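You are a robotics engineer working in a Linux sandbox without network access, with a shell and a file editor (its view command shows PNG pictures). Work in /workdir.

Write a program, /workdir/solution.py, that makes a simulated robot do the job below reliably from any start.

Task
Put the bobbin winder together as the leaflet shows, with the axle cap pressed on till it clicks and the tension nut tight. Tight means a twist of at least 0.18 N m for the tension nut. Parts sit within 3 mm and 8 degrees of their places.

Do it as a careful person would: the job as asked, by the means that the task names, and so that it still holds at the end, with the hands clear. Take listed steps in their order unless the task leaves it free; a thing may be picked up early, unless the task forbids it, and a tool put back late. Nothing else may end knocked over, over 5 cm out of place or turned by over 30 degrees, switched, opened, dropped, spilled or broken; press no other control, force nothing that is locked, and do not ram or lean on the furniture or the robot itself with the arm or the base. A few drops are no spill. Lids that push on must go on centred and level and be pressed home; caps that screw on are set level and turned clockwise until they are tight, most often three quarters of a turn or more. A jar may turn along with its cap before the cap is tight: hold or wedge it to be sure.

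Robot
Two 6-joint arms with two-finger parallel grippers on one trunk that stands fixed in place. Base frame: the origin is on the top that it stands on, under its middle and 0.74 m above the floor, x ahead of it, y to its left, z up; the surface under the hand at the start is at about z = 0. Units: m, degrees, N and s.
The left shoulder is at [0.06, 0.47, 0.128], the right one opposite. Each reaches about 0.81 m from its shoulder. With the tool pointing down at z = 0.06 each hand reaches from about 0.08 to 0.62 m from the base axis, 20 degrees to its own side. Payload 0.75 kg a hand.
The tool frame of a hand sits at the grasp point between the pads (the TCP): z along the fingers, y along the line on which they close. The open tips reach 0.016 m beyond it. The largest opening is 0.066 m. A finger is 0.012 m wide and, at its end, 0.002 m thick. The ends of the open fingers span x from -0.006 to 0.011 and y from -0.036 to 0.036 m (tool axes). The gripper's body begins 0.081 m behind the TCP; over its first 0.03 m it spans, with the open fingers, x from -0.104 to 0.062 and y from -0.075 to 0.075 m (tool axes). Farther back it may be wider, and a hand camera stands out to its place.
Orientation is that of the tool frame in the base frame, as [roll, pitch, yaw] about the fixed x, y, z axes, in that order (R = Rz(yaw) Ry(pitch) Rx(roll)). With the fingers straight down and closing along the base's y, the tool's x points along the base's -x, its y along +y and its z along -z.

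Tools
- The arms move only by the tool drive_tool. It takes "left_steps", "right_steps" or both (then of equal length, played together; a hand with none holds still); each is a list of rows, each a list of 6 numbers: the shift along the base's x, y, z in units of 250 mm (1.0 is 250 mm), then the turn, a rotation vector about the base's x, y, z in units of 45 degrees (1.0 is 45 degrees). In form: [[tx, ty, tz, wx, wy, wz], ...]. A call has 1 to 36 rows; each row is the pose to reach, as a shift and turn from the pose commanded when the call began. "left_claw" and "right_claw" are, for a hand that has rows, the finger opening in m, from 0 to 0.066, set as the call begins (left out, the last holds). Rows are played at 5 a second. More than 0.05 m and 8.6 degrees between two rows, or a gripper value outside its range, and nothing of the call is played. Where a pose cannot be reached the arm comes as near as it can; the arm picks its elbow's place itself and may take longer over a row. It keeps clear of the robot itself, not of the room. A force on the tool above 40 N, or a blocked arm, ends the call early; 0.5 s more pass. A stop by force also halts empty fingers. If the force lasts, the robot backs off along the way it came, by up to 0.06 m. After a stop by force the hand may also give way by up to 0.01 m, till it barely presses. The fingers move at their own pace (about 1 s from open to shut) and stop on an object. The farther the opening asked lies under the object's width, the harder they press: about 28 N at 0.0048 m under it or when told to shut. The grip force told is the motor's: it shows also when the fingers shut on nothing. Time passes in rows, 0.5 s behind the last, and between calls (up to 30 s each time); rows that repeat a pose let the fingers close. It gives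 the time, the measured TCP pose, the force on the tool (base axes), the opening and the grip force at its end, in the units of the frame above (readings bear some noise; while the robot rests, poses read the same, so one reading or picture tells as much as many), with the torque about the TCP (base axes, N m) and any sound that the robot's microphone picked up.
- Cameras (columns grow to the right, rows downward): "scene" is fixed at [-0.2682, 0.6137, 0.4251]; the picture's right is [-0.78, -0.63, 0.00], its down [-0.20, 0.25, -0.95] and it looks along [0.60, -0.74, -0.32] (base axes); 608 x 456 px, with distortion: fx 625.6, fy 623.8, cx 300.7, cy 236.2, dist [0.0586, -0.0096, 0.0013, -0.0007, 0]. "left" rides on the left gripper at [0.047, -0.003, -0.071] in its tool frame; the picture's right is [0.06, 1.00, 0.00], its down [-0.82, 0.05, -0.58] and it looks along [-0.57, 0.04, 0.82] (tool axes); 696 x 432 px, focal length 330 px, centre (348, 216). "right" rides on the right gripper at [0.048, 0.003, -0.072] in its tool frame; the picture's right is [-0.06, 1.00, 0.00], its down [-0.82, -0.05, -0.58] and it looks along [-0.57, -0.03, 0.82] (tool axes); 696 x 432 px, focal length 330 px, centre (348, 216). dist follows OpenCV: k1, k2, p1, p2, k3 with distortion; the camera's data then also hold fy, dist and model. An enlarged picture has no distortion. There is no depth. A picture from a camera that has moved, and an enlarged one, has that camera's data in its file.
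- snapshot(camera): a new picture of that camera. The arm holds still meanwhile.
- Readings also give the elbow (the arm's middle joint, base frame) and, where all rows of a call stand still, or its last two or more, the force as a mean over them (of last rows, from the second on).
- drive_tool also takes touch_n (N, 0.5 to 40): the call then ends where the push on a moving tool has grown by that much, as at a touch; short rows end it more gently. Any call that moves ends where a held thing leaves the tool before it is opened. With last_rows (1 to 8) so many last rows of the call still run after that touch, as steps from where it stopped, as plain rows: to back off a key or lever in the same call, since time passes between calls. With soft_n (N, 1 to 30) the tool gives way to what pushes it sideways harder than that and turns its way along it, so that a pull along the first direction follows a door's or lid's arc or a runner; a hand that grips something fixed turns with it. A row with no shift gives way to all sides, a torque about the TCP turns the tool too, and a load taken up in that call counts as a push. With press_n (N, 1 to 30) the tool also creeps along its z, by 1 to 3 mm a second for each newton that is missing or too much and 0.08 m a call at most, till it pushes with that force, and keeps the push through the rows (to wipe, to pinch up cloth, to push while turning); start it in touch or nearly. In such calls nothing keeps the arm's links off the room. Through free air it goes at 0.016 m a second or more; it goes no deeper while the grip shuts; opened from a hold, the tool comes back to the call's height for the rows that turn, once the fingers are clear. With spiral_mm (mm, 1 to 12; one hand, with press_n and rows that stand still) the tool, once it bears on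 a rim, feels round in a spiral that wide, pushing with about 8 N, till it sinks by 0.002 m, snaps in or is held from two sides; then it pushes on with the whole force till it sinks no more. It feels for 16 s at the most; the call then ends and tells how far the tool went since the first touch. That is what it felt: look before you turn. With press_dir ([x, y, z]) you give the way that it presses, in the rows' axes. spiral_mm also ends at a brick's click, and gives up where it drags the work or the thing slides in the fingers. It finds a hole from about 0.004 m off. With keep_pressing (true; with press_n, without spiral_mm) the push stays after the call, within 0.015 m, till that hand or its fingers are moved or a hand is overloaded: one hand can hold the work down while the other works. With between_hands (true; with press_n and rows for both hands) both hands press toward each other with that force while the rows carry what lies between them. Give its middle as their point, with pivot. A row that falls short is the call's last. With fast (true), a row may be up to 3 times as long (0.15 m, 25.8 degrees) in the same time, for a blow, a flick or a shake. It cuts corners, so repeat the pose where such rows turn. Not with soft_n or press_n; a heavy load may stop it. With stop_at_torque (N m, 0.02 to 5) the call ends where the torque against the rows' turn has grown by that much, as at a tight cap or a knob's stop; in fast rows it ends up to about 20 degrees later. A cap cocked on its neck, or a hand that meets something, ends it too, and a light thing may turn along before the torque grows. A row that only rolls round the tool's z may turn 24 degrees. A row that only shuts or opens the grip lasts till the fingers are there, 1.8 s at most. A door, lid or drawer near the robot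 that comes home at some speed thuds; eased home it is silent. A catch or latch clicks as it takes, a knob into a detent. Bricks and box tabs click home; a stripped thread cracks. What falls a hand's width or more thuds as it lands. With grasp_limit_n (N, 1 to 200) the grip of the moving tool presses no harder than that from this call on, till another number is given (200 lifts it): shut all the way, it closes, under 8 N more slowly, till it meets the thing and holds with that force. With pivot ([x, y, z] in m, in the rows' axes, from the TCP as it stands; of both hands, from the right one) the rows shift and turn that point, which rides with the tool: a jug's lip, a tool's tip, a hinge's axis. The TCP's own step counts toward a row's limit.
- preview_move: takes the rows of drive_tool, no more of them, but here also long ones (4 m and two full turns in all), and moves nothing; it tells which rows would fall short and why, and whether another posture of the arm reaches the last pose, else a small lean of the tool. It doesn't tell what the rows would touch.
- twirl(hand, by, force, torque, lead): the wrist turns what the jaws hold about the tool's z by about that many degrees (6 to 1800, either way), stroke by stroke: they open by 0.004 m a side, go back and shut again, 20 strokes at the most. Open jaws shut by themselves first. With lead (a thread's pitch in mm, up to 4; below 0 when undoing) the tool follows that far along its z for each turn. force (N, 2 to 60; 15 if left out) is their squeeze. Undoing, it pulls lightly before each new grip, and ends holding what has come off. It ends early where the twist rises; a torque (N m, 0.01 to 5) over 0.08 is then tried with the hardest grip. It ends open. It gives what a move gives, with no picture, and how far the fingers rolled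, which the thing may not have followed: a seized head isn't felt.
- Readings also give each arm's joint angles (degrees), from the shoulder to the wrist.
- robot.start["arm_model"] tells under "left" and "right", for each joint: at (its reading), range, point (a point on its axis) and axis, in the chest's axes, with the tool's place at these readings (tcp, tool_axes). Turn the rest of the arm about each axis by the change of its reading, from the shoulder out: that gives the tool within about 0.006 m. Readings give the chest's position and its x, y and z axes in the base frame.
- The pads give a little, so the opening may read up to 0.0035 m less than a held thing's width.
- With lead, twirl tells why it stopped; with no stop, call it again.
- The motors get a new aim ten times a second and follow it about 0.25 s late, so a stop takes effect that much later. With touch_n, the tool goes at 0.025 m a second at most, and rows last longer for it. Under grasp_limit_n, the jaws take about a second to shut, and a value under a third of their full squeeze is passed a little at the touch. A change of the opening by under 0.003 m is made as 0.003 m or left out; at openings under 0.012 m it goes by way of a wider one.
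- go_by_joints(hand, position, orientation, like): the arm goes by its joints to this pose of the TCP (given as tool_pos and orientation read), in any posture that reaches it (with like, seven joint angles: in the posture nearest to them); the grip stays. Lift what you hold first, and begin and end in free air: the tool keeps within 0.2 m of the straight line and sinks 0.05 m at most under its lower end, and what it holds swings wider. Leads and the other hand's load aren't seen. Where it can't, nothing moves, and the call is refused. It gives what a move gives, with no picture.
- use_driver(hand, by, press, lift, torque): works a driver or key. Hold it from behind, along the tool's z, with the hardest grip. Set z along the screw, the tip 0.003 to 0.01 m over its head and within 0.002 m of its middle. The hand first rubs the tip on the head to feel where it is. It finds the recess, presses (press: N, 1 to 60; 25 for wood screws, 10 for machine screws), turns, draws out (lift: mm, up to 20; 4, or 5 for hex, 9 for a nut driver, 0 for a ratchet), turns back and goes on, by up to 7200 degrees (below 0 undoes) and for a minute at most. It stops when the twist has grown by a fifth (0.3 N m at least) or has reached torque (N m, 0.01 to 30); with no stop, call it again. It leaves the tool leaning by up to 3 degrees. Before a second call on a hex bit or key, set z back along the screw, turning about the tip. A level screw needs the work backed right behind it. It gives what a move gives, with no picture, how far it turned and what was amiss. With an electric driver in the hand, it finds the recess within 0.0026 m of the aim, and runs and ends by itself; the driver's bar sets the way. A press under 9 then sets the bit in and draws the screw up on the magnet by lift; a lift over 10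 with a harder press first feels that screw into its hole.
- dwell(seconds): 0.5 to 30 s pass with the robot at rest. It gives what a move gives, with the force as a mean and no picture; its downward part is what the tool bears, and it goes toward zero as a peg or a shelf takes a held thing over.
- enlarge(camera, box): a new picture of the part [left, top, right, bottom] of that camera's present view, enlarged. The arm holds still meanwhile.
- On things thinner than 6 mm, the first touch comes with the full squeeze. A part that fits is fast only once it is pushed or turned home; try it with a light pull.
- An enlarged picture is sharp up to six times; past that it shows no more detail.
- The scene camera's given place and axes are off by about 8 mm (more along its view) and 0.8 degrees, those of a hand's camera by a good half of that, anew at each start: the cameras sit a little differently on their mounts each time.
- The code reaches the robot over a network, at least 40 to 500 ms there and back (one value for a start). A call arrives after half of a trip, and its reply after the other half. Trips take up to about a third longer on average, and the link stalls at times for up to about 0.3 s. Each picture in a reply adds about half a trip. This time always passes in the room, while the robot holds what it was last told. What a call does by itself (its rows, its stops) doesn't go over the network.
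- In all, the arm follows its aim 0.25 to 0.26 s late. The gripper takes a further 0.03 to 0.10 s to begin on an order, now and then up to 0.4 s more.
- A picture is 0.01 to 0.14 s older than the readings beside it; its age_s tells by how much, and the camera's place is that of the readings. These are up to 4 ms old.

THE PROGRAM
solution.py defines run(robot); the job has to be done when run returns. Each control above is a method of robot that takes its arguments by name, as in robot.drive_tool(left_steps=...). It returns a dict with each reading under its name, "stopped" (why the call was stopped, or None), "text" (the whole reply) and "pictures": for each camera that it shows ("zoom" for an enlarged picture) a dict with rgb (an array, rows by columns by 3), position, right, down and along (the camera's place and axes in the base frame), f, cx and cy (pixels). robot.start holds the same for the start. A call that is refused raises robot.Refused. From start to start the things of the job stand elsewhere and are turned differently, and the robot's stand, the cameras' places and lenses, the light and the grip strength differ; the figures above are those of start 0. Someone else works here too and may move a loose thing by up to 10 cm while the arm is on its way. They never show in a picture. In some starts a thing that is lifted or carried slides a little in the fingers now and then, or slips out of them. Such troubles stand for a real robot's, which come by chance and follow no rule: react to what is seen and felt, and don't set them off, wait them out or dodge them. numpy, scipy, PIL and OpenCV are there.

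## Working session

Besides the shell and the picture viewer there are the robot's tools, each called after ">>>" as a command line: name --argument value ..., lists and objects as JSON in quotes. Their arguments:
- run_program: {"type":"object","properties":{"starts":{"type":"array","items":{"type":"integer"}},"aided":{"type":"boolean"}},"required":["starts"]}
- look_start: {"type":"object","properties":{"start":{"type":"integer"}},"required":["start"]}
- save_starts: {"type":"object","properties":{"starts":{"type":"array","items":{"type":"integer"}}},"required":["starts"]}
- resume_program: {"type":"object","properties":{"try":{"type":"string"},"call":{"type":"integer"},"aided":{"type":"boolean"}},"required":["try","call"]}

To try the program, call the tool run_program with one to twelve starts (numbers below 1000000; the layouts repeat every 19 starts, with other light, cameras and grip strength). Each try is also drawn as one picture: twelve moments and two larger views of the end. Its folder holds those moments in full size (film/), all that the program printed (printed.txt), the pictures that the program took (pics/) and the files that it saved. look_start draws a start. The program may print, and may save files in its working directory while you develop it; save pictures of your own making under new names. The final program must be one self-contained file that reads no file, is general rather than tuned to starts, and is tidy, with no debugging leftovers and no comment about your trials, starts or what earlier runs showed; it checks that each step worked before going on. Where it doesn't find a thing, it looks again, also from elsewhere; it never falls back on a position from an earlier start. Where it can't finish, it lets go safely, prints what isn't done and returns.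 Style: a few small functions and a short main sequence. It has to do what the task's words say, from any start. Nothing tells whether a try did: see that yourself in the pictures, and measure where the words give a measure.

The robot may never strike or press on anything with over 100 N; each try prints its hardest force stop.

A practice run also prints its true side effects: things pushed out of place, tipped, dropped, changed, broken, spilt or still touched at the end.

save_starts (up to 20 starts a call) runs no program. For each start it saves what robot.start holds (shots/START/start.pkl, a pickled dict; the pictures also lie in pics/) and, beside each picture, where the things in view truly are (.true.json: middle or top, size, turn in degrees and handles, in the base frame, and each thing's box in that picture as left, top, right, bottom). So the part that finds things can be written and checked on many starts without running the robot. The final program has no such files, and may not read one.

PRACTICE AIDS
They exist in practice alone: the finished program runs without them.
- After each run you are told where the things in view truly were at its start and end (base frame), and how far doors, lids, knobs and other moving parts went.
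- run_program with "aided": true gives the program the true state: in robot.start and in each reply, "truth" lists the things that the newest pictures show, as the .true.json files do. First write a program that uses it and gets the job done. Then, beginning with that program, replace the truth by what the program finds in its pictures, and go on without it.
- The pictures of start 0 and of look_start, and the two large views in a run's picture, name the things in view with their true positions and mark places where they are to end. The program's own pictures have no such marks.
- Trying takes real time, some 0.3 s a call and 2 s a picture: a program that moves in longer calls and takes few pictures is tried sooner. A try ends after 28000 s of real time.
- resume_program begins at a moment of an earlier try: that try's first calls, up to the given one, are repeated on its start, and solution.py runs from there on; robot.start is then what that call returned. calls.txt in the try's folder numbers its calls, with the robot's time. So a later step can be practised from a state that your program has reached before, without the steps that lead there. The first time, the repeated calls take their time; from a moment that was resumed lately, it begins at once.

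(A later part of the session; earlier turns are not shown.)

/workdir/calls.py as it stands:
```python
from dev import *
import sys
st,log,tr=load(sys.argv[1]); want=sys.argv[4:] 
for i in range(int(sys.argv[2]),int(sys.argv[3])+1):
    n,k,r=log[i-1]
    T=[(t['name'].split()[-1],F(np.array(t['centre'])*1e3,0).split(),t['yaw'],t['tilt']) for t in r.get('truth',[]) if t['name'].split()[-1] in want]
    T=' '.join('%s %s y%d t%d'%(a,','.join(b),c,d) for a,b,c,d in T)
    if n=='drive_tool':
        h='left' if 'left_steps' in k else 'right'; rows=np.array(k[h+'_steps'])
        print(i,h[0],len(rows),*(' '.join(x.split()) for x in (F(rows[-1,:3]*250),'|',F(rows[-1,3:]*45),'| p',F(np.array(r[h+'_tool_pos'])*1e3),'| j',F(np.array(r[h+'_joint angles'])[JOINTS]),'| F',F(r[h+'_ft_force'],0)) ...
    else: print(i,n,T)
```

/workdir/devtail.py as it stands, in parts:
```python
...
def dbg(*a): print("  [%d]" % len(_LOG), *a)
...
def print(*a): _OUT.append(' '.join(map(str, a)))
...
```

```bash
cd /workdir; grep -A8 -E "PLAN tension nut" runs/030_start39/dbg.txt | cut -c1-110; python3 calls.py 030_start39 175 178 nut | cut -c1-220;  grep -E "truth.*nut" runs/030_start46/dbg.txt | head -1; for s in 38 39 40 41 42 43 44 45 46 47 49 52; do echo -n "$s pecks: "; grep PECKS runs/030_start$s/dbg.txt | awk '{printf "%s(%s) ",$6,$4}'; echo; done
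cat > slides.py <<'E'
import sys,re,glob,numpy as np
for d in sorted(glob.glob('runs/'+sys.argv[1]+'*')):
    last=None; out=[]
    for l in open(d+'/dbg.txt'):
        w=l.split()
        if 'PLAN' in l: last=None; name=w[-5]
        if ' in hand ' in l:
            v=np.array([float(x) for x in w[3:6]+w[7:9]])
            if last is not None and (np.linalg.norm((v-last)[:3])>1.5 or np.linalg.norm((v-last)[3:])>2): out.append(f'{w[0]}{name}:{np.linalg.norm((v-last)[:3]):.1f}mm/{np.linalg.norm((v-last)[3:]):.0f}d')
            last=v
    print(d[-7:],*out)
E
python3 slides.py 030
```

```text
  [163] PLAN tension nut left 195 34 3.3
  [166] measure tension nut moved -0.6 -0.6 1.1 tilt 1.4 share 0.78 123
  [168] measure tension nut moved -0.4 -0.2 -0.2 tilt 0.4 share 0.67 97
  [174] at grasp -1.2 -0.4 1.3
  [177] measure tension nut moved -0.8 -0.5 1.6 tilt 1.5 share 0.68 72
  [177] in hand -2.6 0.1 17.9 axis 32.8 -0.2 gap 24.4
the left arm was stopped: stopped in row 6 (left hand): the held thing left the tool; the commanded pose is no
  [178] TROUBLE the left arm was stopped: stopped in row 6 (left hand): the held thing left the tool; the comm
  [199] truth {'name': 'tension nut', 'centre': [0.064, 0.074, 0.011], 'size': [0.026, 0.026, 0.015], 'yaw': -
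175 l 2 -0.0 0.0 -0.0 | -0.0 -0.0 0.0 | p 70.8 79.3 16.9 | j 72.1 17.2 118.4 47.2 48.6 60.6 | F -2 -2 6 T 0.04 g 0.0244 nut 64,76,8 y-168 t0
176 l 6 3.7 -10.2 43.9 | -2.4 -0.8 0.7 | p 73.5 78.6 44.9 | j 72.0 13.5 116.8 43.4 52.0 66.1 | F 0 2 -6 T 0.02 g 0.0244 nut 66,75,35 y-167 t1
177 enlarge nut 66,75,36 y-167 t1
178 l 10 144.7 -32.8 101.0 | -0.5 1.4 1.2 | p 103.1 70.4 141.6 | j 67.8 6.9 104.9 36.7 68.5 76.2 | F -0 2 -1 T 0.04 g 0.0 nut 64,74,11 y-157 t41
  [31] truth {'name': 'tension nut', 'centre': [0.399, 0.274, 0.011], 'size': [0.026, 0.026, 0.015], 'yaw': -22.0, 'tilt': 42, 'foot_top_z': [-0.006, 0.028]}
38 pecks: 1(2.0) 1(1.1) 1(1.0) 2(-0.5) 3(3.2) 1(1.8) 1(1.3) 1(3.7) 1(2.2) 
39 pecks: 1(1.6) 1(1.7) 1(-0.3) 1(1.9) 1(1.4) 2(2.3) 2(-0.3) 
40 pecks: 1(1.5) 1(1.0) 1(0.7) 1(-1.9) 3(-0.1) 1(1.8) 1(1.1) 2(3.6) 1(5.9) 
41 pecks: 1(0.9) 1(0.2) 1(1.6) 1(1.9) 1(1.7) 1(0.8) 1(-0.3) 1(3.0) 1(-0.0) 
42 pecks: 1(1.6) 1(2.1) 5(5.1) 1(0.5) 1(0.5) 1(-0.8) 1(3.2) 3(1.2) 1(0.9) 
43 pecks: 1(1.3) 1(1.8) 1(1.2) 1(3.8) 1(4.7) 1(2.8) 1(0.7) 1(1.5) 1(0.7) 
44 pecks: 1(1.2) 1(1.9) 1(0.9) 1(1.0) 2(2.3) 1(0.9) 1(0.7) 3(3.8) 1(1.7) 
45 pecks: 1(1.5) 1(0.9) 2(0.7) 1(1.5) 1(0.9) 1(2.0) 1(2.0) 1(2.3) 1(2.3) 
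46 pecks: 1(1.6) 1(2.2) 1(1.1) 1(-0.0) 1(2.5) 1(2.4) 1(4.8) 1(2.1) 
47 pecks: 2(2.5) 1(2.2) 1(2.2) 1(1.4) 1(1.0) 2(2.9) 1(1.2) 1(1.5) 1(0.6) 
49 pecks: 1(1.5) 1(2.6) 1(1.2) 1(1.1) 1(0.6) 1(-1.2) 1(2.2) 1(2.5) 1(0.3) 
52 pecks: 1(1.0) 1(2.0) 1(2.8) 1(3.1) 1(4.0) 1(2.7) 2(-0.2) 1(1.7) 1(-1.4) 
start38
start39
start40 [97]wheel:4.1mm/1d [196]disc:2.3mm/2d [390]felt:4.2mm/1d [395]felt:1.9mm/0d
start41
start42 [102]cap:2.5mm/2d [127]cap:0.6mm/2d
start43 [138]disc:1.4mm/4d [169]disc:1.6mm/3d
start44 [185]disc:0.9mm/5d
start45
start46
start47 [181]disc:2.3mm/2d
start49 [131]cap:1.8mm/1d [136]cap:2.7mm/1d
start52 [187]disc:0.5mm/2d
```

```bash
cd /workdir && wc -l src/*.py *.py && cat src/a_head.py src/b_model.py
```

```text
    94 src/a_head.py
    76 src/b_model.py
   341 src/c_vision.py
   216 src/d_arm.py
   109 src/e_bench.py
    89 src/f_survey.py
    24 src/g_find.py
   145 src/h_plan.py
   177 src/i_work.py
    54 src/j_steps.py
    21 an10.py
    13 an10b.py
    13 an11.py
    16 an12.py
    22 an12b.py
    16 an20.py
     8 an21.py
    26 an22.py
    19 an23.py
    16 an30.py
    17 an31.py
    14 build.py
    11 calls.py
    26 cover.py
    14 cover2.py
    18 cover3.py
    48 dev.py
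    70 devtail.py
     6 ed.py
    53 eng0.py
     6 extra.py
    14 grid.py
    21 kin0.py
    29 lay.py
    43 lib0.py
    44 main_aided.py
    18 main_servo.py
     4 main_survey.py
    11 main_t.py
    40 main_t2.py
    45 mbase.py
    29 mbase2.py
    24 mfing.py
    52 mfing2.py
    22 mont.py
    70 mpart.py
    12 plot.py
     5 rep.py
    11 showfits.py
    11 slides.py
  1439 solution.py
    27 t1.py
    11 t2.py
     8 t3.py
    15 t4.py
    14 t5.py
    13 t6.py
    31 truthp.py
  3841 total
"""Puts the bobbin winder together in the order of its leaflet.

The hand cameras measure the fingers, the winder base and each part by fitting their outlines to
the edges in a picture. Lengths are in m unless they are multiplied by MM, angles in degrees unless
they are joint angles. A pose is a 4 x 4 matrix in the robot's base frame.
"""
from collections import namedtuple
from dataclasses import dataclass, replace
from functools import cached_property, lru_cache, partial
from itertools import groupby, product

import cv2
import numpy as np
from scipy.ndimage import gaussian_filter1d, maximum_filter
from scipy.optimize import least_squares
from scipy.spatial.transform import Rotation

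MM = 0.001
X, Y, Z = np.eye(3)


# ---------------------------------------------------------------- poses

def unit(v):
    return v / np.maximum(np.linalg.norm(v, axis=-1, keepdims=True), 1e-12)


def frame(rotation=np.eye(3), position=(0, 0, 0)):
    pose = np.eye(4)
    pose[:3, :3], pose[:3, 3] = rotation, position
    return pose


def inverse(pose):
    return frame(pose[:3, :3].T, -pose[:3, 3] @ pose[:3, :3])


def carry(pose, points):
    return np.asarray(points) @ pose[:3, :3].T + pose[:3, 3]


def shifted(pose, by):
    return frame(pose[:3, :3], pose[:3, 3] + by)


def spin(rotvec):
    """The rotation matrix of a rotation vector in radians."""
    return cv2.Rodrigues(np.asarray(rotvec, float))[0]


def turn(axis, degrees):
    return spin(np.radians(degrees) * axis)


def turn_onto(a, b):
    """The least rotation that takes the direction a to the direction b."""
    axis = np.cross(a, b)
    return spin(unit(axis) * np.arctan2(np.linalg.norm(axis), a @ b))


def turned(pose, rotation, about):
    return frame(rotation @ pose[:3, :3], about + rotation @ (pose[:3, 3] - about))


def difference(a, b):
    """Shift and rotation vector that lead from pose a to pose b."""
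    return np.r_[b[:3, 3] - a[:3, 3], Rotation.from_matrix(b[:3, :3] @ a[:3, :3].T).as_rotvec()]


def moved(pose, by):
    return frame(spin(by[3:]) @ pose[:3, :3], pose[:3, 3] + by[:3])


def angle(a, b):
    return np.degrees(np.arccos(np.clip(unit(a) @ unit(b), -1, 1)))


def heading(v):
    return np.degrees(np.arctan2(v[1], v[0]))


def wrapped(degrees):
    return (degrees + 180) % 360 - 180


def upright(pose):
    return frame(turn_onto(pose[:3, 2], Z) @ pose[:3, :3], pose[:3, 3])


def pointing_down(yaw=0.0, lean=0.0):
    """Tool axes: the hand camera faces along yaw, and lean tips the fingers back toward it."""
    return turn(Z, yaw) @ turn(Y, lean) @ np.diag([-1.0, 1.0, -1.0])


# ---------------------------------------------------------------- the things of the job

Pin = namedtuple("Pin", "foot radius top collar seat")


@dataclass(eq=False)
class Part:
    """A turned part. Its frame is in the middle of its underside, which ends at the height seat.

    rings are its edges (radius, height) and drums its solid lengths (radius, bottom, top). The
    fingers take it where it has this width, round the height grip and with their tips not below tips.
    """
    name: str
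    pin: Pin
    rings: np.ndarray
    drums: np.ndarray
    radius: float
    height: float
    seat: float
    width: float
    grip: float
    tips: float


def pin_in_mm(x, y, *sizes):
    return Pin(np.array([x, y, 0]) * MM, *np.multiply(sizes, MM))


def part_in_mm(name, pin, rings, drums, **sizes):
    rings, drums = np.multiply(rings, MM), np.multiply(drums, MM)
    return Part(name, pin, rings, drums, *rings.max(0), **{key: size * MM for key, size in sizes.items()})


# The winder base's frame is in the middle of its plate's top, x toward the axle.
PLATE, PLATE_ROUNDING, PLATE_TOP = np.array([220, 124, 20]) * MM, 3 * MM, 26 * MM
BOARD = np.array([330, 600, 6]) * MM
AXLE = pin_in_mm(52, 0, 5, 44.8, 11, 3.9)
STUB = pin_in_mm(-6, 0, 3, 23.6, 7, 3.9)
STUD = pin_in_mm(-62, -32, 3, 42.5, 8, 18)
SPOOL_PIN = pin_in_mm(-78, 32, 3, 52.8, 0, 0)
SHAFT = pin_in_mm(-6, 0, 2.8, 45, 8, 30)
PINS = (AXLE, STUB, STUD, SPOOL_PIN)

SPINDLE = part_in_mm("tyred spindle", STUB,
                     [(12.5, 1.5), (12.5, 10.5), (8, 12), (8, 25.5), (7.5, 26), (2.8, 26), (2.8, 40), (1.8, 41)],
                     [(12.5, 1.5, 10.5), (8, 12, 25.5), (2.8, 26, 40)], seat=4, width=16, grip=21, tips=15)
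WHEEL = part_in_mm("crank wheel", AXLE, [(45, 1), (45, 11), (44, 12), (39, 12), (37, 9), (13, 9), (13, 29.3), (5.25, 29.3)],
                   [(45, 1, 9), (13, 9, 29.3)], seat=4, width=26, grip=22, tips=14)
HANDLE = part_in_mm("crank handle", None, [(7, 12), (7, 39.5), (4.5, 42)], [(7, 12, 39.5)], seat=0, width=14, grip=0, tips=0)
HANDLE_FOOT = 34 * MM * X
CAP = part_in_mm("axle cap", AXLE, [(11, 0), (11, 13), (8, 16)], [(11, 0, 13), (8, 13, 16)], seat=35, width=22, grip=8, tips=2)
DISC = part_in_mm("tension disc", STUD, [(15, 0.5), (15, 3.5), (14.5, 4), (4.3, 4)], [(15, 0.5, 3.5)],
                  seat=18, width=30, grip=2, tips=-6)
UPPER_DISC = replace(DISC, name="second tension disc", seat=DISC.seat + DISC.height)
NUT = part_in_mm("tension nut", STUD, [(12.8, 5), (12.8, 14), (12, 15), (4.1, 15), (8, 0)], [(8, 0, 5), (12.8, 5, 14)],
                 seat=26, width=26, grip=9.5, tips=2)
NUT_START = 32.5 * MM  # the height at which it meets the thread
BOBBIN = part_in_mm("bobbin", SHAFT, [(10.2, 0), (10.2, 0.8), (10.2, 11.2), (10.2, 12), (3.15, 12)],
                    [(10.2, 0, 0.8), (4.1, 0.8, 11.2), (10.2, 11.2, 12)], seat=30, width=20.4, grip=6, tips=-5)
FELT = part_in_mm("spool felt", SPOOL_PIN, [(20, 0.5), (20, 4.5), (19.5, 5), (4.6, 5), (3.6, 4)], [(20, 0.5, 4.5)],
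                  seat=0, width=40, grip=2.5, tips=-5.5)
SPOOL = part_in_mm("thread spool", SPOOL_PIN, [(15.6, 0), (15.6, 3), (14.7, 3), (15.6, 53), (15.6, 56), (3.6, 56)],
                   [(15.6, 0, 3), (14.7, 3, 53), (15.6, 53, 56)], seat=5, width=31, grip=47, tips=38)
PARTS = (SPINDLE, WHEEL, CAP, DISC, UPPER_DISC, NUT, BOBBIN, FELT, SPOOL)

# A finger in the tool frame, y counted from its inner face: what it covers in a picture, and its
# edges there (from, to, the way out, samples).
TIP = np.array([3, 0, 16]) * MM
FINGER_COVER = np.array([(7.8, 0, 16), (7.8, 1.6, 16), (15.8, 19, -24), (15.8, 300, -24), (-28, 300, -55),
                         (-28, 7, -55), (-1.8, 0, 15.5)]) * MM
FINGER_EDGES = (((7.8, 1.6, 16), (11.8, 10.25, -3.8), (0, 1, 1), 16),
                ((-1.8, -0.1, 15.5), (-12.5, 2.9, -13.8), (0, -1, 0), 18),
                ((7.8, 0.05, 16), (-1.8, -0.1, 15.5), (0, -1, 1), 12),
                ((7.8, 0.05, 16), (7.8, 1.6, 16), (1, 0, 1), 2))
```

```bash
cd /workdir && cat src/c_vision.py
```

```text
# ---------------------------------------------------------------- pictures

def camera_pose(picture):
    axes = np.array([picture["right"], picture["down"], picture["along"]]).T
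    return frame(Rotation.from_matrix(axes).as_matrix(), picture["position"])


class View:
    """A picture with its camera and, for a hand camera, the pose and opening of that hand."""

    def __init__(self, picture, camera, tool=None, gap=0.0):
        self.rgb, self.camera, self.tool, self.gap = picture["rgb"], camera, tool, gap
        self.eye, self.f = camera[:3, 3], picture["f"]
        self.middle = np.array([picture["cx"], picture["cy"]]) - 0.5
        self.size = np.array(self.rgb.shape[1::-1])
        if "dist" in picture:
            lens = np.array([[self.f, 0, self.middle[0]], [0, picture["fy"], self.middle[1]], [0, 0, 1]])
            pinhole = np.array([[self.f, 0, self.middle[0]], [0, self.f, self.middle[1]], [0, 0, 1]])
            self.rgb = cv2.undistort(self.rgb, lens, np.asarray(picture["dist"], float), None, pinhole)

    def place(self, tool, mount):
        self.tool, self.camera, self.eye = tool, tool @ mount, carry(tool, mount[:3, 3])

    def depth(self, points):
        return np.maximum((points - self.eye) @ self.camera[:3, 2], 2 * MM)

    def pixels(self, points):
        across = (points - self.eye) @ self.camera[:3, :2]
        return self.middle + self.f * across / self.depth(points)[..., None]

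    def on_level(self, pixels, height):
        """Where the rays through these pixels meet a level plane."""
        rays = (np.asarray(pixels) - self.middle) / self.f @ self.camera[:3, :2].T + self.camera[:3, 2]
        return self.eye + rays * (height - self.eye[2]) / np.minimum(rays[..., 2:], -0.01)

    @cached_property
    def colour(self):
        return cv2.GaussianBlur(self.rgb.astype(np.float32), (0, 0), 0.7)

    @cached_property
    def teal(self):
        red, green = self.colour[..., 0], self.colour[..., 1]
        return (green - red) / (cv2.GaussianBlur(green, (0, 0), 6) + 30)

    @cached_property
    def dark(self):
        return 0.5 / (1 + (self.colour.mean(2) / 75) ** 3)

    def channel(self, kinds):
        return self.dark if kinds[0] == DARK_INSIDE else self.teal

    @cached_property
    def blind(self):
        """The pixels at the picture's border and on the fingers."""
        free = np.ones(self.rgb.shape[:2], np.uint8)
        for side in (1, -1) if self.tool is not None else ():
            corners = (FINGER_COVER + self.gap / 2 * Y) * [1, side, 1]
            cv2.fillPoly(free, [self.pixels(carry(self.tool, corners)).astype(np.int32)], 0)
        blind = cv2.distanceTransform(free, cv2.DIST_L2, 3) < self.f * 0.009
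        blind[:4] = blind[-4:] = blind[:, :4] = blind[:, -4:] = True
        return blind

    def shows(self, points):
        column, row = np.moveaxis(np.clip(self.pixels(points), 0, self.size - 1).astype(int), -1, 0)
        return ~self.blind[row, column]


def sample(image, pixels):
    pixels = np.asarray(pixels, np.float32)
    return cv2.remap(image, pixels[..., 0], pixels[..., 1], cv2.INTER_LINEAR, borderMode=cv2.BORDER_REPLICATE)


# ---------------------------------------------------------------- outlines
# An outline is an array with one row for each sample of an edge: its point, its tangent, the way
# out of the shape and what to look for there.

ANY_EDGE, TEAL_INSIDE, TEAL_OUTSIDE, DARK_INSIDE = 0, 1, -1, 2


def samples(points, tangents, outward, kind):
    return np.hstack([*np.broadcast_arrays(points, tangents, outward), np.full((len(points), 1), kind)])


def circle(middle, radius, count, kind=ANY_EDGE):
    angles = (np.arange(count) + 0.5) * 2 * np.pi / count
    outward = np.stack([np.cos(angles), np.sin(angles), 0 * angles], 1)
    return samples(middle + radius * outward, np.cross(Z, outward), outward, kind)


def flank(a, b, radius, eye, toward, count, kind=ANY_EDGE):
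    """One side of the silhouette of a rod from a to b."""
    along = unit(b - a)
    to_eye = eye - a - along * ((eye - a) @ along)
    across = unit(np.cross(along, to_eye))
    share = min(radius / np.linalg.norm(to_eye), 1.0)
    outward = unit(to_eye) * share + across * np.sign(across @ toward) * np.sqrt(1 - share ** 2)
    points = a + np.outer((np.arange(count) + 0.5) / count, b - a)
    return samples(points + radius * outward, along, outward, kind)


def behind(points, eye, drums):
    """Which points upright drums (x, y, radius, bottom, top) hide from the eye."""
    rays, hidden = eye - points, np.zeros(len(points), bool)
    rise = np.where(abs(rays[:, 2]) < 1e-9, 1e-9, rays[:, 2])
    for x, y, radius, bottom, top in drums:
        ends = np.sort([(bottom - points[:, 2]) / rise, (top - points[:, 2]) / rise], axis=0)
        first, last = np.maximum(ends[0], 0), np.minimum(ends[1], 1)
        offsets = points[:, :2] - [x, y]
        nearest = np.clip(-(offsets * rays[:, :2]).sum(1) / ((rays[:, :2] ** 2).sum(1) + 1e-12), first, last)
        hidden |= (last > first) & (np.linalg.norm(offsets + nearest[:, None] * rays[:, :2], axis=1) < radius)
    return hidden


def part_outline(part, eye):
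    rows = [circle(height * Z, radius, int(np.clip(radius / MM * 5, 20, 100))) for radius, height in part.rings]
    for radius, bottom, top in part.drums:
        count = int((top - bottom) / (1.6 * MM))
        if count >= 3 and np.linalg.norm(eye[:2]) > 1.3 * radius:
            rows += [flank(bottom * Z, top * Z, radius, eye, side * np.cross(Z, eye), count) for side in (1, -1)]
    rows = np.vstack(rows)
    solid = [(0, 0, radius - 0.15 * MM, bottom + 0.1 * MM, top - 0.1 * MM) for radius, bottom, top in part.drums]
    return rows[~behind(rows[:, :3], eye, solid)]


def base_outline(eye, fitted=()):
    """The rim of the plate and the bright faces of its pins, but not what fitted parts cover."""
    rows, half = [], PLATE[:2] / 2 - PLATE_ROUNDING
    for k, (out, along) in enumerate(((X, Y), (Y, X))):
        for side in (1, -1):
            middle, reach = side * half[k] * out - PLATE_ROUNDING * Z, (half[1 - k] - 4 * MM) * along
            if side * eye[k] < half[k] + 2 * PLATE_ROUNDING:
                rows.append(flank(middle - reach, middle + reach, PLATE_ROUNDING, eye, side * out + Z,
                                  (36, 60)[k], TEAL_INSIDE))
    solid = []
    for pin in PINS:
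        rows.append(circle(pin.foot + (pin.top - MM) * Z, pin.radius, 20, TEAL_OUTSIDE))
        if pin.collar:
            rows.append(circle(pin.foot + pin.seat * Z, pin.collar, 44, TEAL_OUTSIDE))
        solid.append((*pin.foot[:2], pin.radius + MM, 0, pin.top - 3 * MM))
    solid += [(*part.pin.foot[:2], part.radius + 2 * MM, 0, part.seat + part.height + 4 * MM) for part in fitted]
    rows = np.vstack(rows)
    return rows[~behind(rows[:, :3], eye, solid)]


def board_outline(eye):
    corners = np.array([(1, 1, 1), (-1, 1, 1), (-1, -1, 1), (1, -1, 1)]) * BOARD / 2
    return np.vstack([samples(np.linspace(a, b, 40), unit(b - a), np.cross(unit(b - a), Z), TEAL_INSIDE)
                      for a, b in zip(corners, np.roll(corners, -1, 0))])


def finger_outline(gap):
    rows = []
    for a, b, outward, count in FINGER_EDGES:
        points = (a + np.outer((np.arange(count) + 0.5) / count, np.subtract(b, a))) * MM + gap / 2 * Y
        rows += [samples(points * mirror, unit(np.subtract(b, a)) * mirror, np.multiply(outward, mirror), DARK_INSIDE)
                 for mirror in ([1, 1, 1], [1, -1, 1])]
    return np.vstack(rows)


# ---------------------------------------------------------------- fitting outlines to pictures

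Fit = namedtuple("Fit", "pose share count spread")
NO_FIT = Fit(np.eye(4), 0.0, 0, np.eye(6))


def placed_outline(view, outline, pose, hidden=None):
    """The samples that the view shows: their points, their normals in the picture and their kinds."""
    rows = outline(carry(inverse(pose), view.eye))
    points = carry(pose, rows[:, :3])
    shown = view.shows(points)
    if hidden:
        shown &= ~hidden(view, points)
    rows, points = rows[shown], points[shown]
    pixels = view.pixels(points)
    tangents, outward = (view.pixels(points + 1e-4 * rows[:, k:k + 3] @ pose[:3, :3].T) - pixels for k in (3, 6))
    normals = unit(tangents[:, ::-1] * [-1, 1])
    return points, normals * np.where((normals * outward).sum(1) < 0, -1, 1)[:, None], rows[:, 9]


def nearest_edges(view, points, normals, kinds, reach):
    """Pixels of the best edge along each normal, and which samples found one."""
    pixels = view.pixels(points)
    limits = np.maximum(reach * view.f / view.depth(points), 2.0)[:, None]
    steps = np.arange(-np.ceil(limits.max()) - 3, np.ceil(limits.max()) + 3.1, 0.5)
    lines = pixels[:, None] + steps[:, None] * normals[:, None]
    beside = (normals[:, ::-1] * [-1, 1])[:, None]

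    def slopes(image):
        return 2 * gaussian_filter1d(sum(sample(image, lines + k * beside) for k in (-1.5, 0, 1.5)) / 3, 1.6, 1, 1)

    if kinds.any():
        strength = -slopes(view.channel(kinds)) * np.sign(kinds)[:, None] / 0.009
    else:
        strength = np.linalg.norm(slopes(view.colour), axis=2) / 2.2
    peaks = (strength >= np.roll(strength, 1, 1)) & (strength > np.roll(strength, -1, 1))
    peaks &= (strength > 1) & (abs(steps) <= limits)
    best = np.clip((peaks * np.sqrt(abs(strength)) * np.exp(-0.5 * (steps / limits) ** 2)).argmax(1), 1, len(steps) - 2)
    a, b, c = (strength[np.arange(len(best)), best + k] for k in (-1, 0, 1))
    offsets = steps[best] + np.clip(0.25 * (a - c) / np.minimum(a - 2 * b + c, -1e-9), -0.25, 0.25)
    return pixels + offsets[:, None] * normals, peaks.any(1)


def misfits(view, pose, local, normals, edges):
    """How far samples lie from their edges, the derivative by the pose, and the noise, all in m."""
    points = carry(pose, local)
    pixels, scale = view.pixels(points), view.depth(points) / view.f
    by_shift = np.c_[normals, -((pixels - view.middle) * normals).sum(1) / view.f] @ view.camera[:3, :3].T
    return (((pixels - edges) * normals).sum(1) * scale, np.c_[by_shift, np.cross(points - pose[:3, 3], by_shift)],
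            np.hypot(0.3 * scale, 0.05 * MM))


def fit(views, outline, pose, reaches, guess, shift, tilt, hidden=None):
    """Draws the pose onto the edges, looking for them within each reach (mm) in turn.

    shift and tilt tell how far the guess may be off. The fit holds the pose, the share and count
    of the samples that lie on an edge, and the covariance of the pose.
    """
    prior = np.diag(np.r_[shift * np.ones(3), np.radians(tilt) * np.ones(3)] ** -2.0)
    for reach in np.multiply(reaches, MM):
        matches, shown = [], 0
        for view in views:
            points, normals, kinds = placed_outline(view, outline, pose, hidden)
            if len(points):
                edges, found = nearest_edges(view, points, normals, kinds, reach)
                matches.append((view, carry(inverse(pose), points[found]), normals[found], edges[found]))
                shown += len(points)
        if not matches:
            return Fit(pose, 0.0, 0, np.linalg.inv(prior))
        for _ in range(4):
            errors, slopes, noise = map(np.concatenate, zip(*(misfits(m[0], pose, *m[1:]) for m in matches)))
            width = np.maximum(reach / 4, 1.5 * noise)
            weights = 1 / (1 + (errors / width) ** 2) ** 2 / (2 * width) ** 2
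            stiffness = (slopes.T * weights) @ slopes + prior
            pose = moved(pose, np.linalg.solve(stiffness, prior @ difference(pose, guess) - slopes.T @ (weights * errors)))
    count = int((abs(errors) < 2.5 * noise).sum())
    return Fit(pose, count / shown, count, np.linalg.inv(stiffness))


def best_of(fits):
    return max(fits, key=lambda found: found.count * found.share ** 0.5, default=NO_FIT)


def edge_support(view, points, normals, kinds, shifts, step):
    """For each shift of the samples, how well edges run along them (0 to 1)."""
    blur = max(0.6 * step * view.f / view.depth(points).mean(), 0.8)
    if kinds.any():
        image = cv2.GaussianBlur(view.channel(kinds), (0, 0), blur)
        field = np.dstack([cv2.Sobel(image, -1, *d) / 8 for d in ((1, 0), (0, 1))])
    else:
        gx, gy = (cv2.Sobel(np.log(view.colour + 20), -1, *d) / 8 for d in ((1, 0), (0, 1)))
        field = cv2.GaussianBlur(np.dstack([(gx * gx).sum(2), (gx * gy).sum(2), (gy * gy).sum(2)]), (0, 0), blur)
    field[view.blind] = 0
    scores, (nx, ny) = [], normals.T.astype(np.float32)
    for some in np.array_split(shifts, len(shifts) // 4000 + 1):
        values = np.moveaxis(sample(field, view.pixels(points + some[:, None])), -1, 0)
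        if kinds.any():
            gx, gy = values
            strength = (-(gx * nx + gy * ny) * np.sign(kinds) - abs(gx * ny - gy * nx)) * blur / 0.03
        else:
            xx, xy, yy = values
            across = np.maximum(xx * nx * nx + 2 * xy * nx * ny + yy * ny * ny, 0)
            strength = (np.sqrt(across) - np.sqrt(np.maximum(xx + yy - across, 0))) * np.sqrt(blur) / 0.05
        strength = np.maximum(strength, 0)
        scores.append((strength / (1 + strength)).mean(1))
    return np.concatenate(scores)


def search(view, outline, pose, span, rise, step, hidden=None, keep=3):
    """The poses with the most edge support, within span beside the given one and rise along the ray."""
    points, normals, kinds = placed_outline(view, outline, pose, hidden)
    if len(points) < 10:
        return []
    ray = unit(pose[:3, 3] - view.eye)
    beside = unit(np.cross(view.camera[:3, 1], ray))
    counts = int(span / step), int(span / step), int(rise / (5 * step))
    grid = np.stack(np.meshgrid(*(np.arange(-n, n + 1) for n in counts), indexing="ij"), -1)
    shifts = grid @ (step * np.array([beside, np.cross(ray, beside), 5 * ray]))
    every = slice(None, None, max(1, len(points) // 70))
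    scores = edge_support(view, points[every], normals[every], kinds[every], shifts.reshape(-1, 3), step)
    scores = scores.reshape(grid.shape[:3])
    peaks = scores == maximum_filter(scores, (5, 5, 9))
    return [shifted(pose, shift) for shift in shifts[peaks][np.argsort(-scores[peaks])[:keep]]]


def fit_fingers(view, tool, gap):
    rows = finger_outline(gap)
    return best_of(fit([view], lambda eye: rows, pose, (3, 2, 1, 0.6, 0.6), pose, 0.02, 0.4)
                   for pose in search(view, lambda eye: rows, tool, 0.016, 0.028, 0.0008))


def fit_base(views, guess, shift, tilt, fitted=(), hidden=None):
    """The winder base, near a guess that is off by about that shift and tilt."""
    outline = partial(base_outline, fitted=fitted)
    starts, reaches = [guess], (3, 2, 1, 0.6, 0.6)
    if shift > 3 * MM:
        starts += search(views[0], outline, guess, 2.5 * shift, 2 * shift, 0.003, hidden, keep=2)
        reaches = (8, 6, 4) + reaches
    return best_of(fit(views, outline, start, reaches, guess, shift, tilt, hidden) for start in starts)


def find_base(view):
    """The winder base, looked for all round the biggest teal patch."""
    grid = np.stack(np.meshgrid(np.arange(0, 0.6, 0.004), np.arange(-0.4, 0.4, 0.004), [PLATE_TOP]), -1)[:, :, 0]
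    teal = (sample(view.teal, view.pixels(grid)) > 0.12) & view.shows(grid)
    count, patches, stats, _ = cv2.connectedComponentsWithStats(cv2.erode(teal.astype(np.uint8), np.ones((5, 5))))
    if count < 2 or stats[1:, cv2.CC_STAT_AREA].max() < 250:
        return NO_FIT
    middle = grid[patches == 1 + stats[1:, cv2.CC_STAT_AREA].argmax()].mean(0)
    found = best_of(fit_base([view], frame(turn(Z, yaw), middle), 0.02, 5.0) for yaw in range(0, 360, 10))
    return best_of(fit_base([view], found.pose @ frame(turn(Z, yaw)), 0.01, 5.0) for yaw in (0, 180))


def find_board(views, base):
    """The board on which the winder base stands."""
    guess = frame(position=base[:3, 3] * [1, 1, 0])
    starts = [frame(position=pose[:3, 3] * [1, 1, 0]) for view in views for pose in search(view, board_outline, guess, 0.16, 0, 0.005)]
    return best_of(fit(views, board_outline, start, (30, 20, 12, 8, 4), start, (0.1, 0.1, MM), (0.1, 0.1, 10)) for start in starts)


def find_handle(view, wheel):
    """The wheel's pose, turned till its x points at the wooden handle, which is yellower than the wheel."""
    yaws = np.arange(0, 360, 2)
    poses = [wheel @ frame(turn(Z, yaw)) for yaw in yaws]
    points = np.array([carry(pose, HANDLE_FOOT + np.outer(np.linspace(0.014, 0.04, 10), Z)) for pose in poses])
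    red, green, blue = np.moveaxis(sample(view.colour, view.pixels(points)), -1, 0)
    wooden = np.clip((green - blue) / (red + 20), 0, 0.2) * view.shows(points)
    return poses[gaussian_filter1d(wooden @ np.linspace(2, 1, 10), 3, mode="wrap").argmax()]


def fit_part(view, part, guess, shift, tilt, hidden=None):
    """A part, near a guess that is off by about that shift (one figure, or one for each axis) and tilt."""
    outline, step = partial(part_outline, part), max(part.radius / 22, 0.8 * MM)

    def fitted(start):
        return fit([view], outline, start, (2, 1.5, 1, 0.6, 0.4), guess, shift, tilt, hidden)

    found = best_of(map(fitted, [guess] + search(view, outline, guess, 2.5 * np.max(shift), 2 * np.min(shift), step, hidden)))
    ray = unit(found.pose[:3, 3] - view.eye)
    return best_of([found] + [fitted(shifted(found.pose, k * MM * ray)) for k in (-8, -4, 4, 8)])
```

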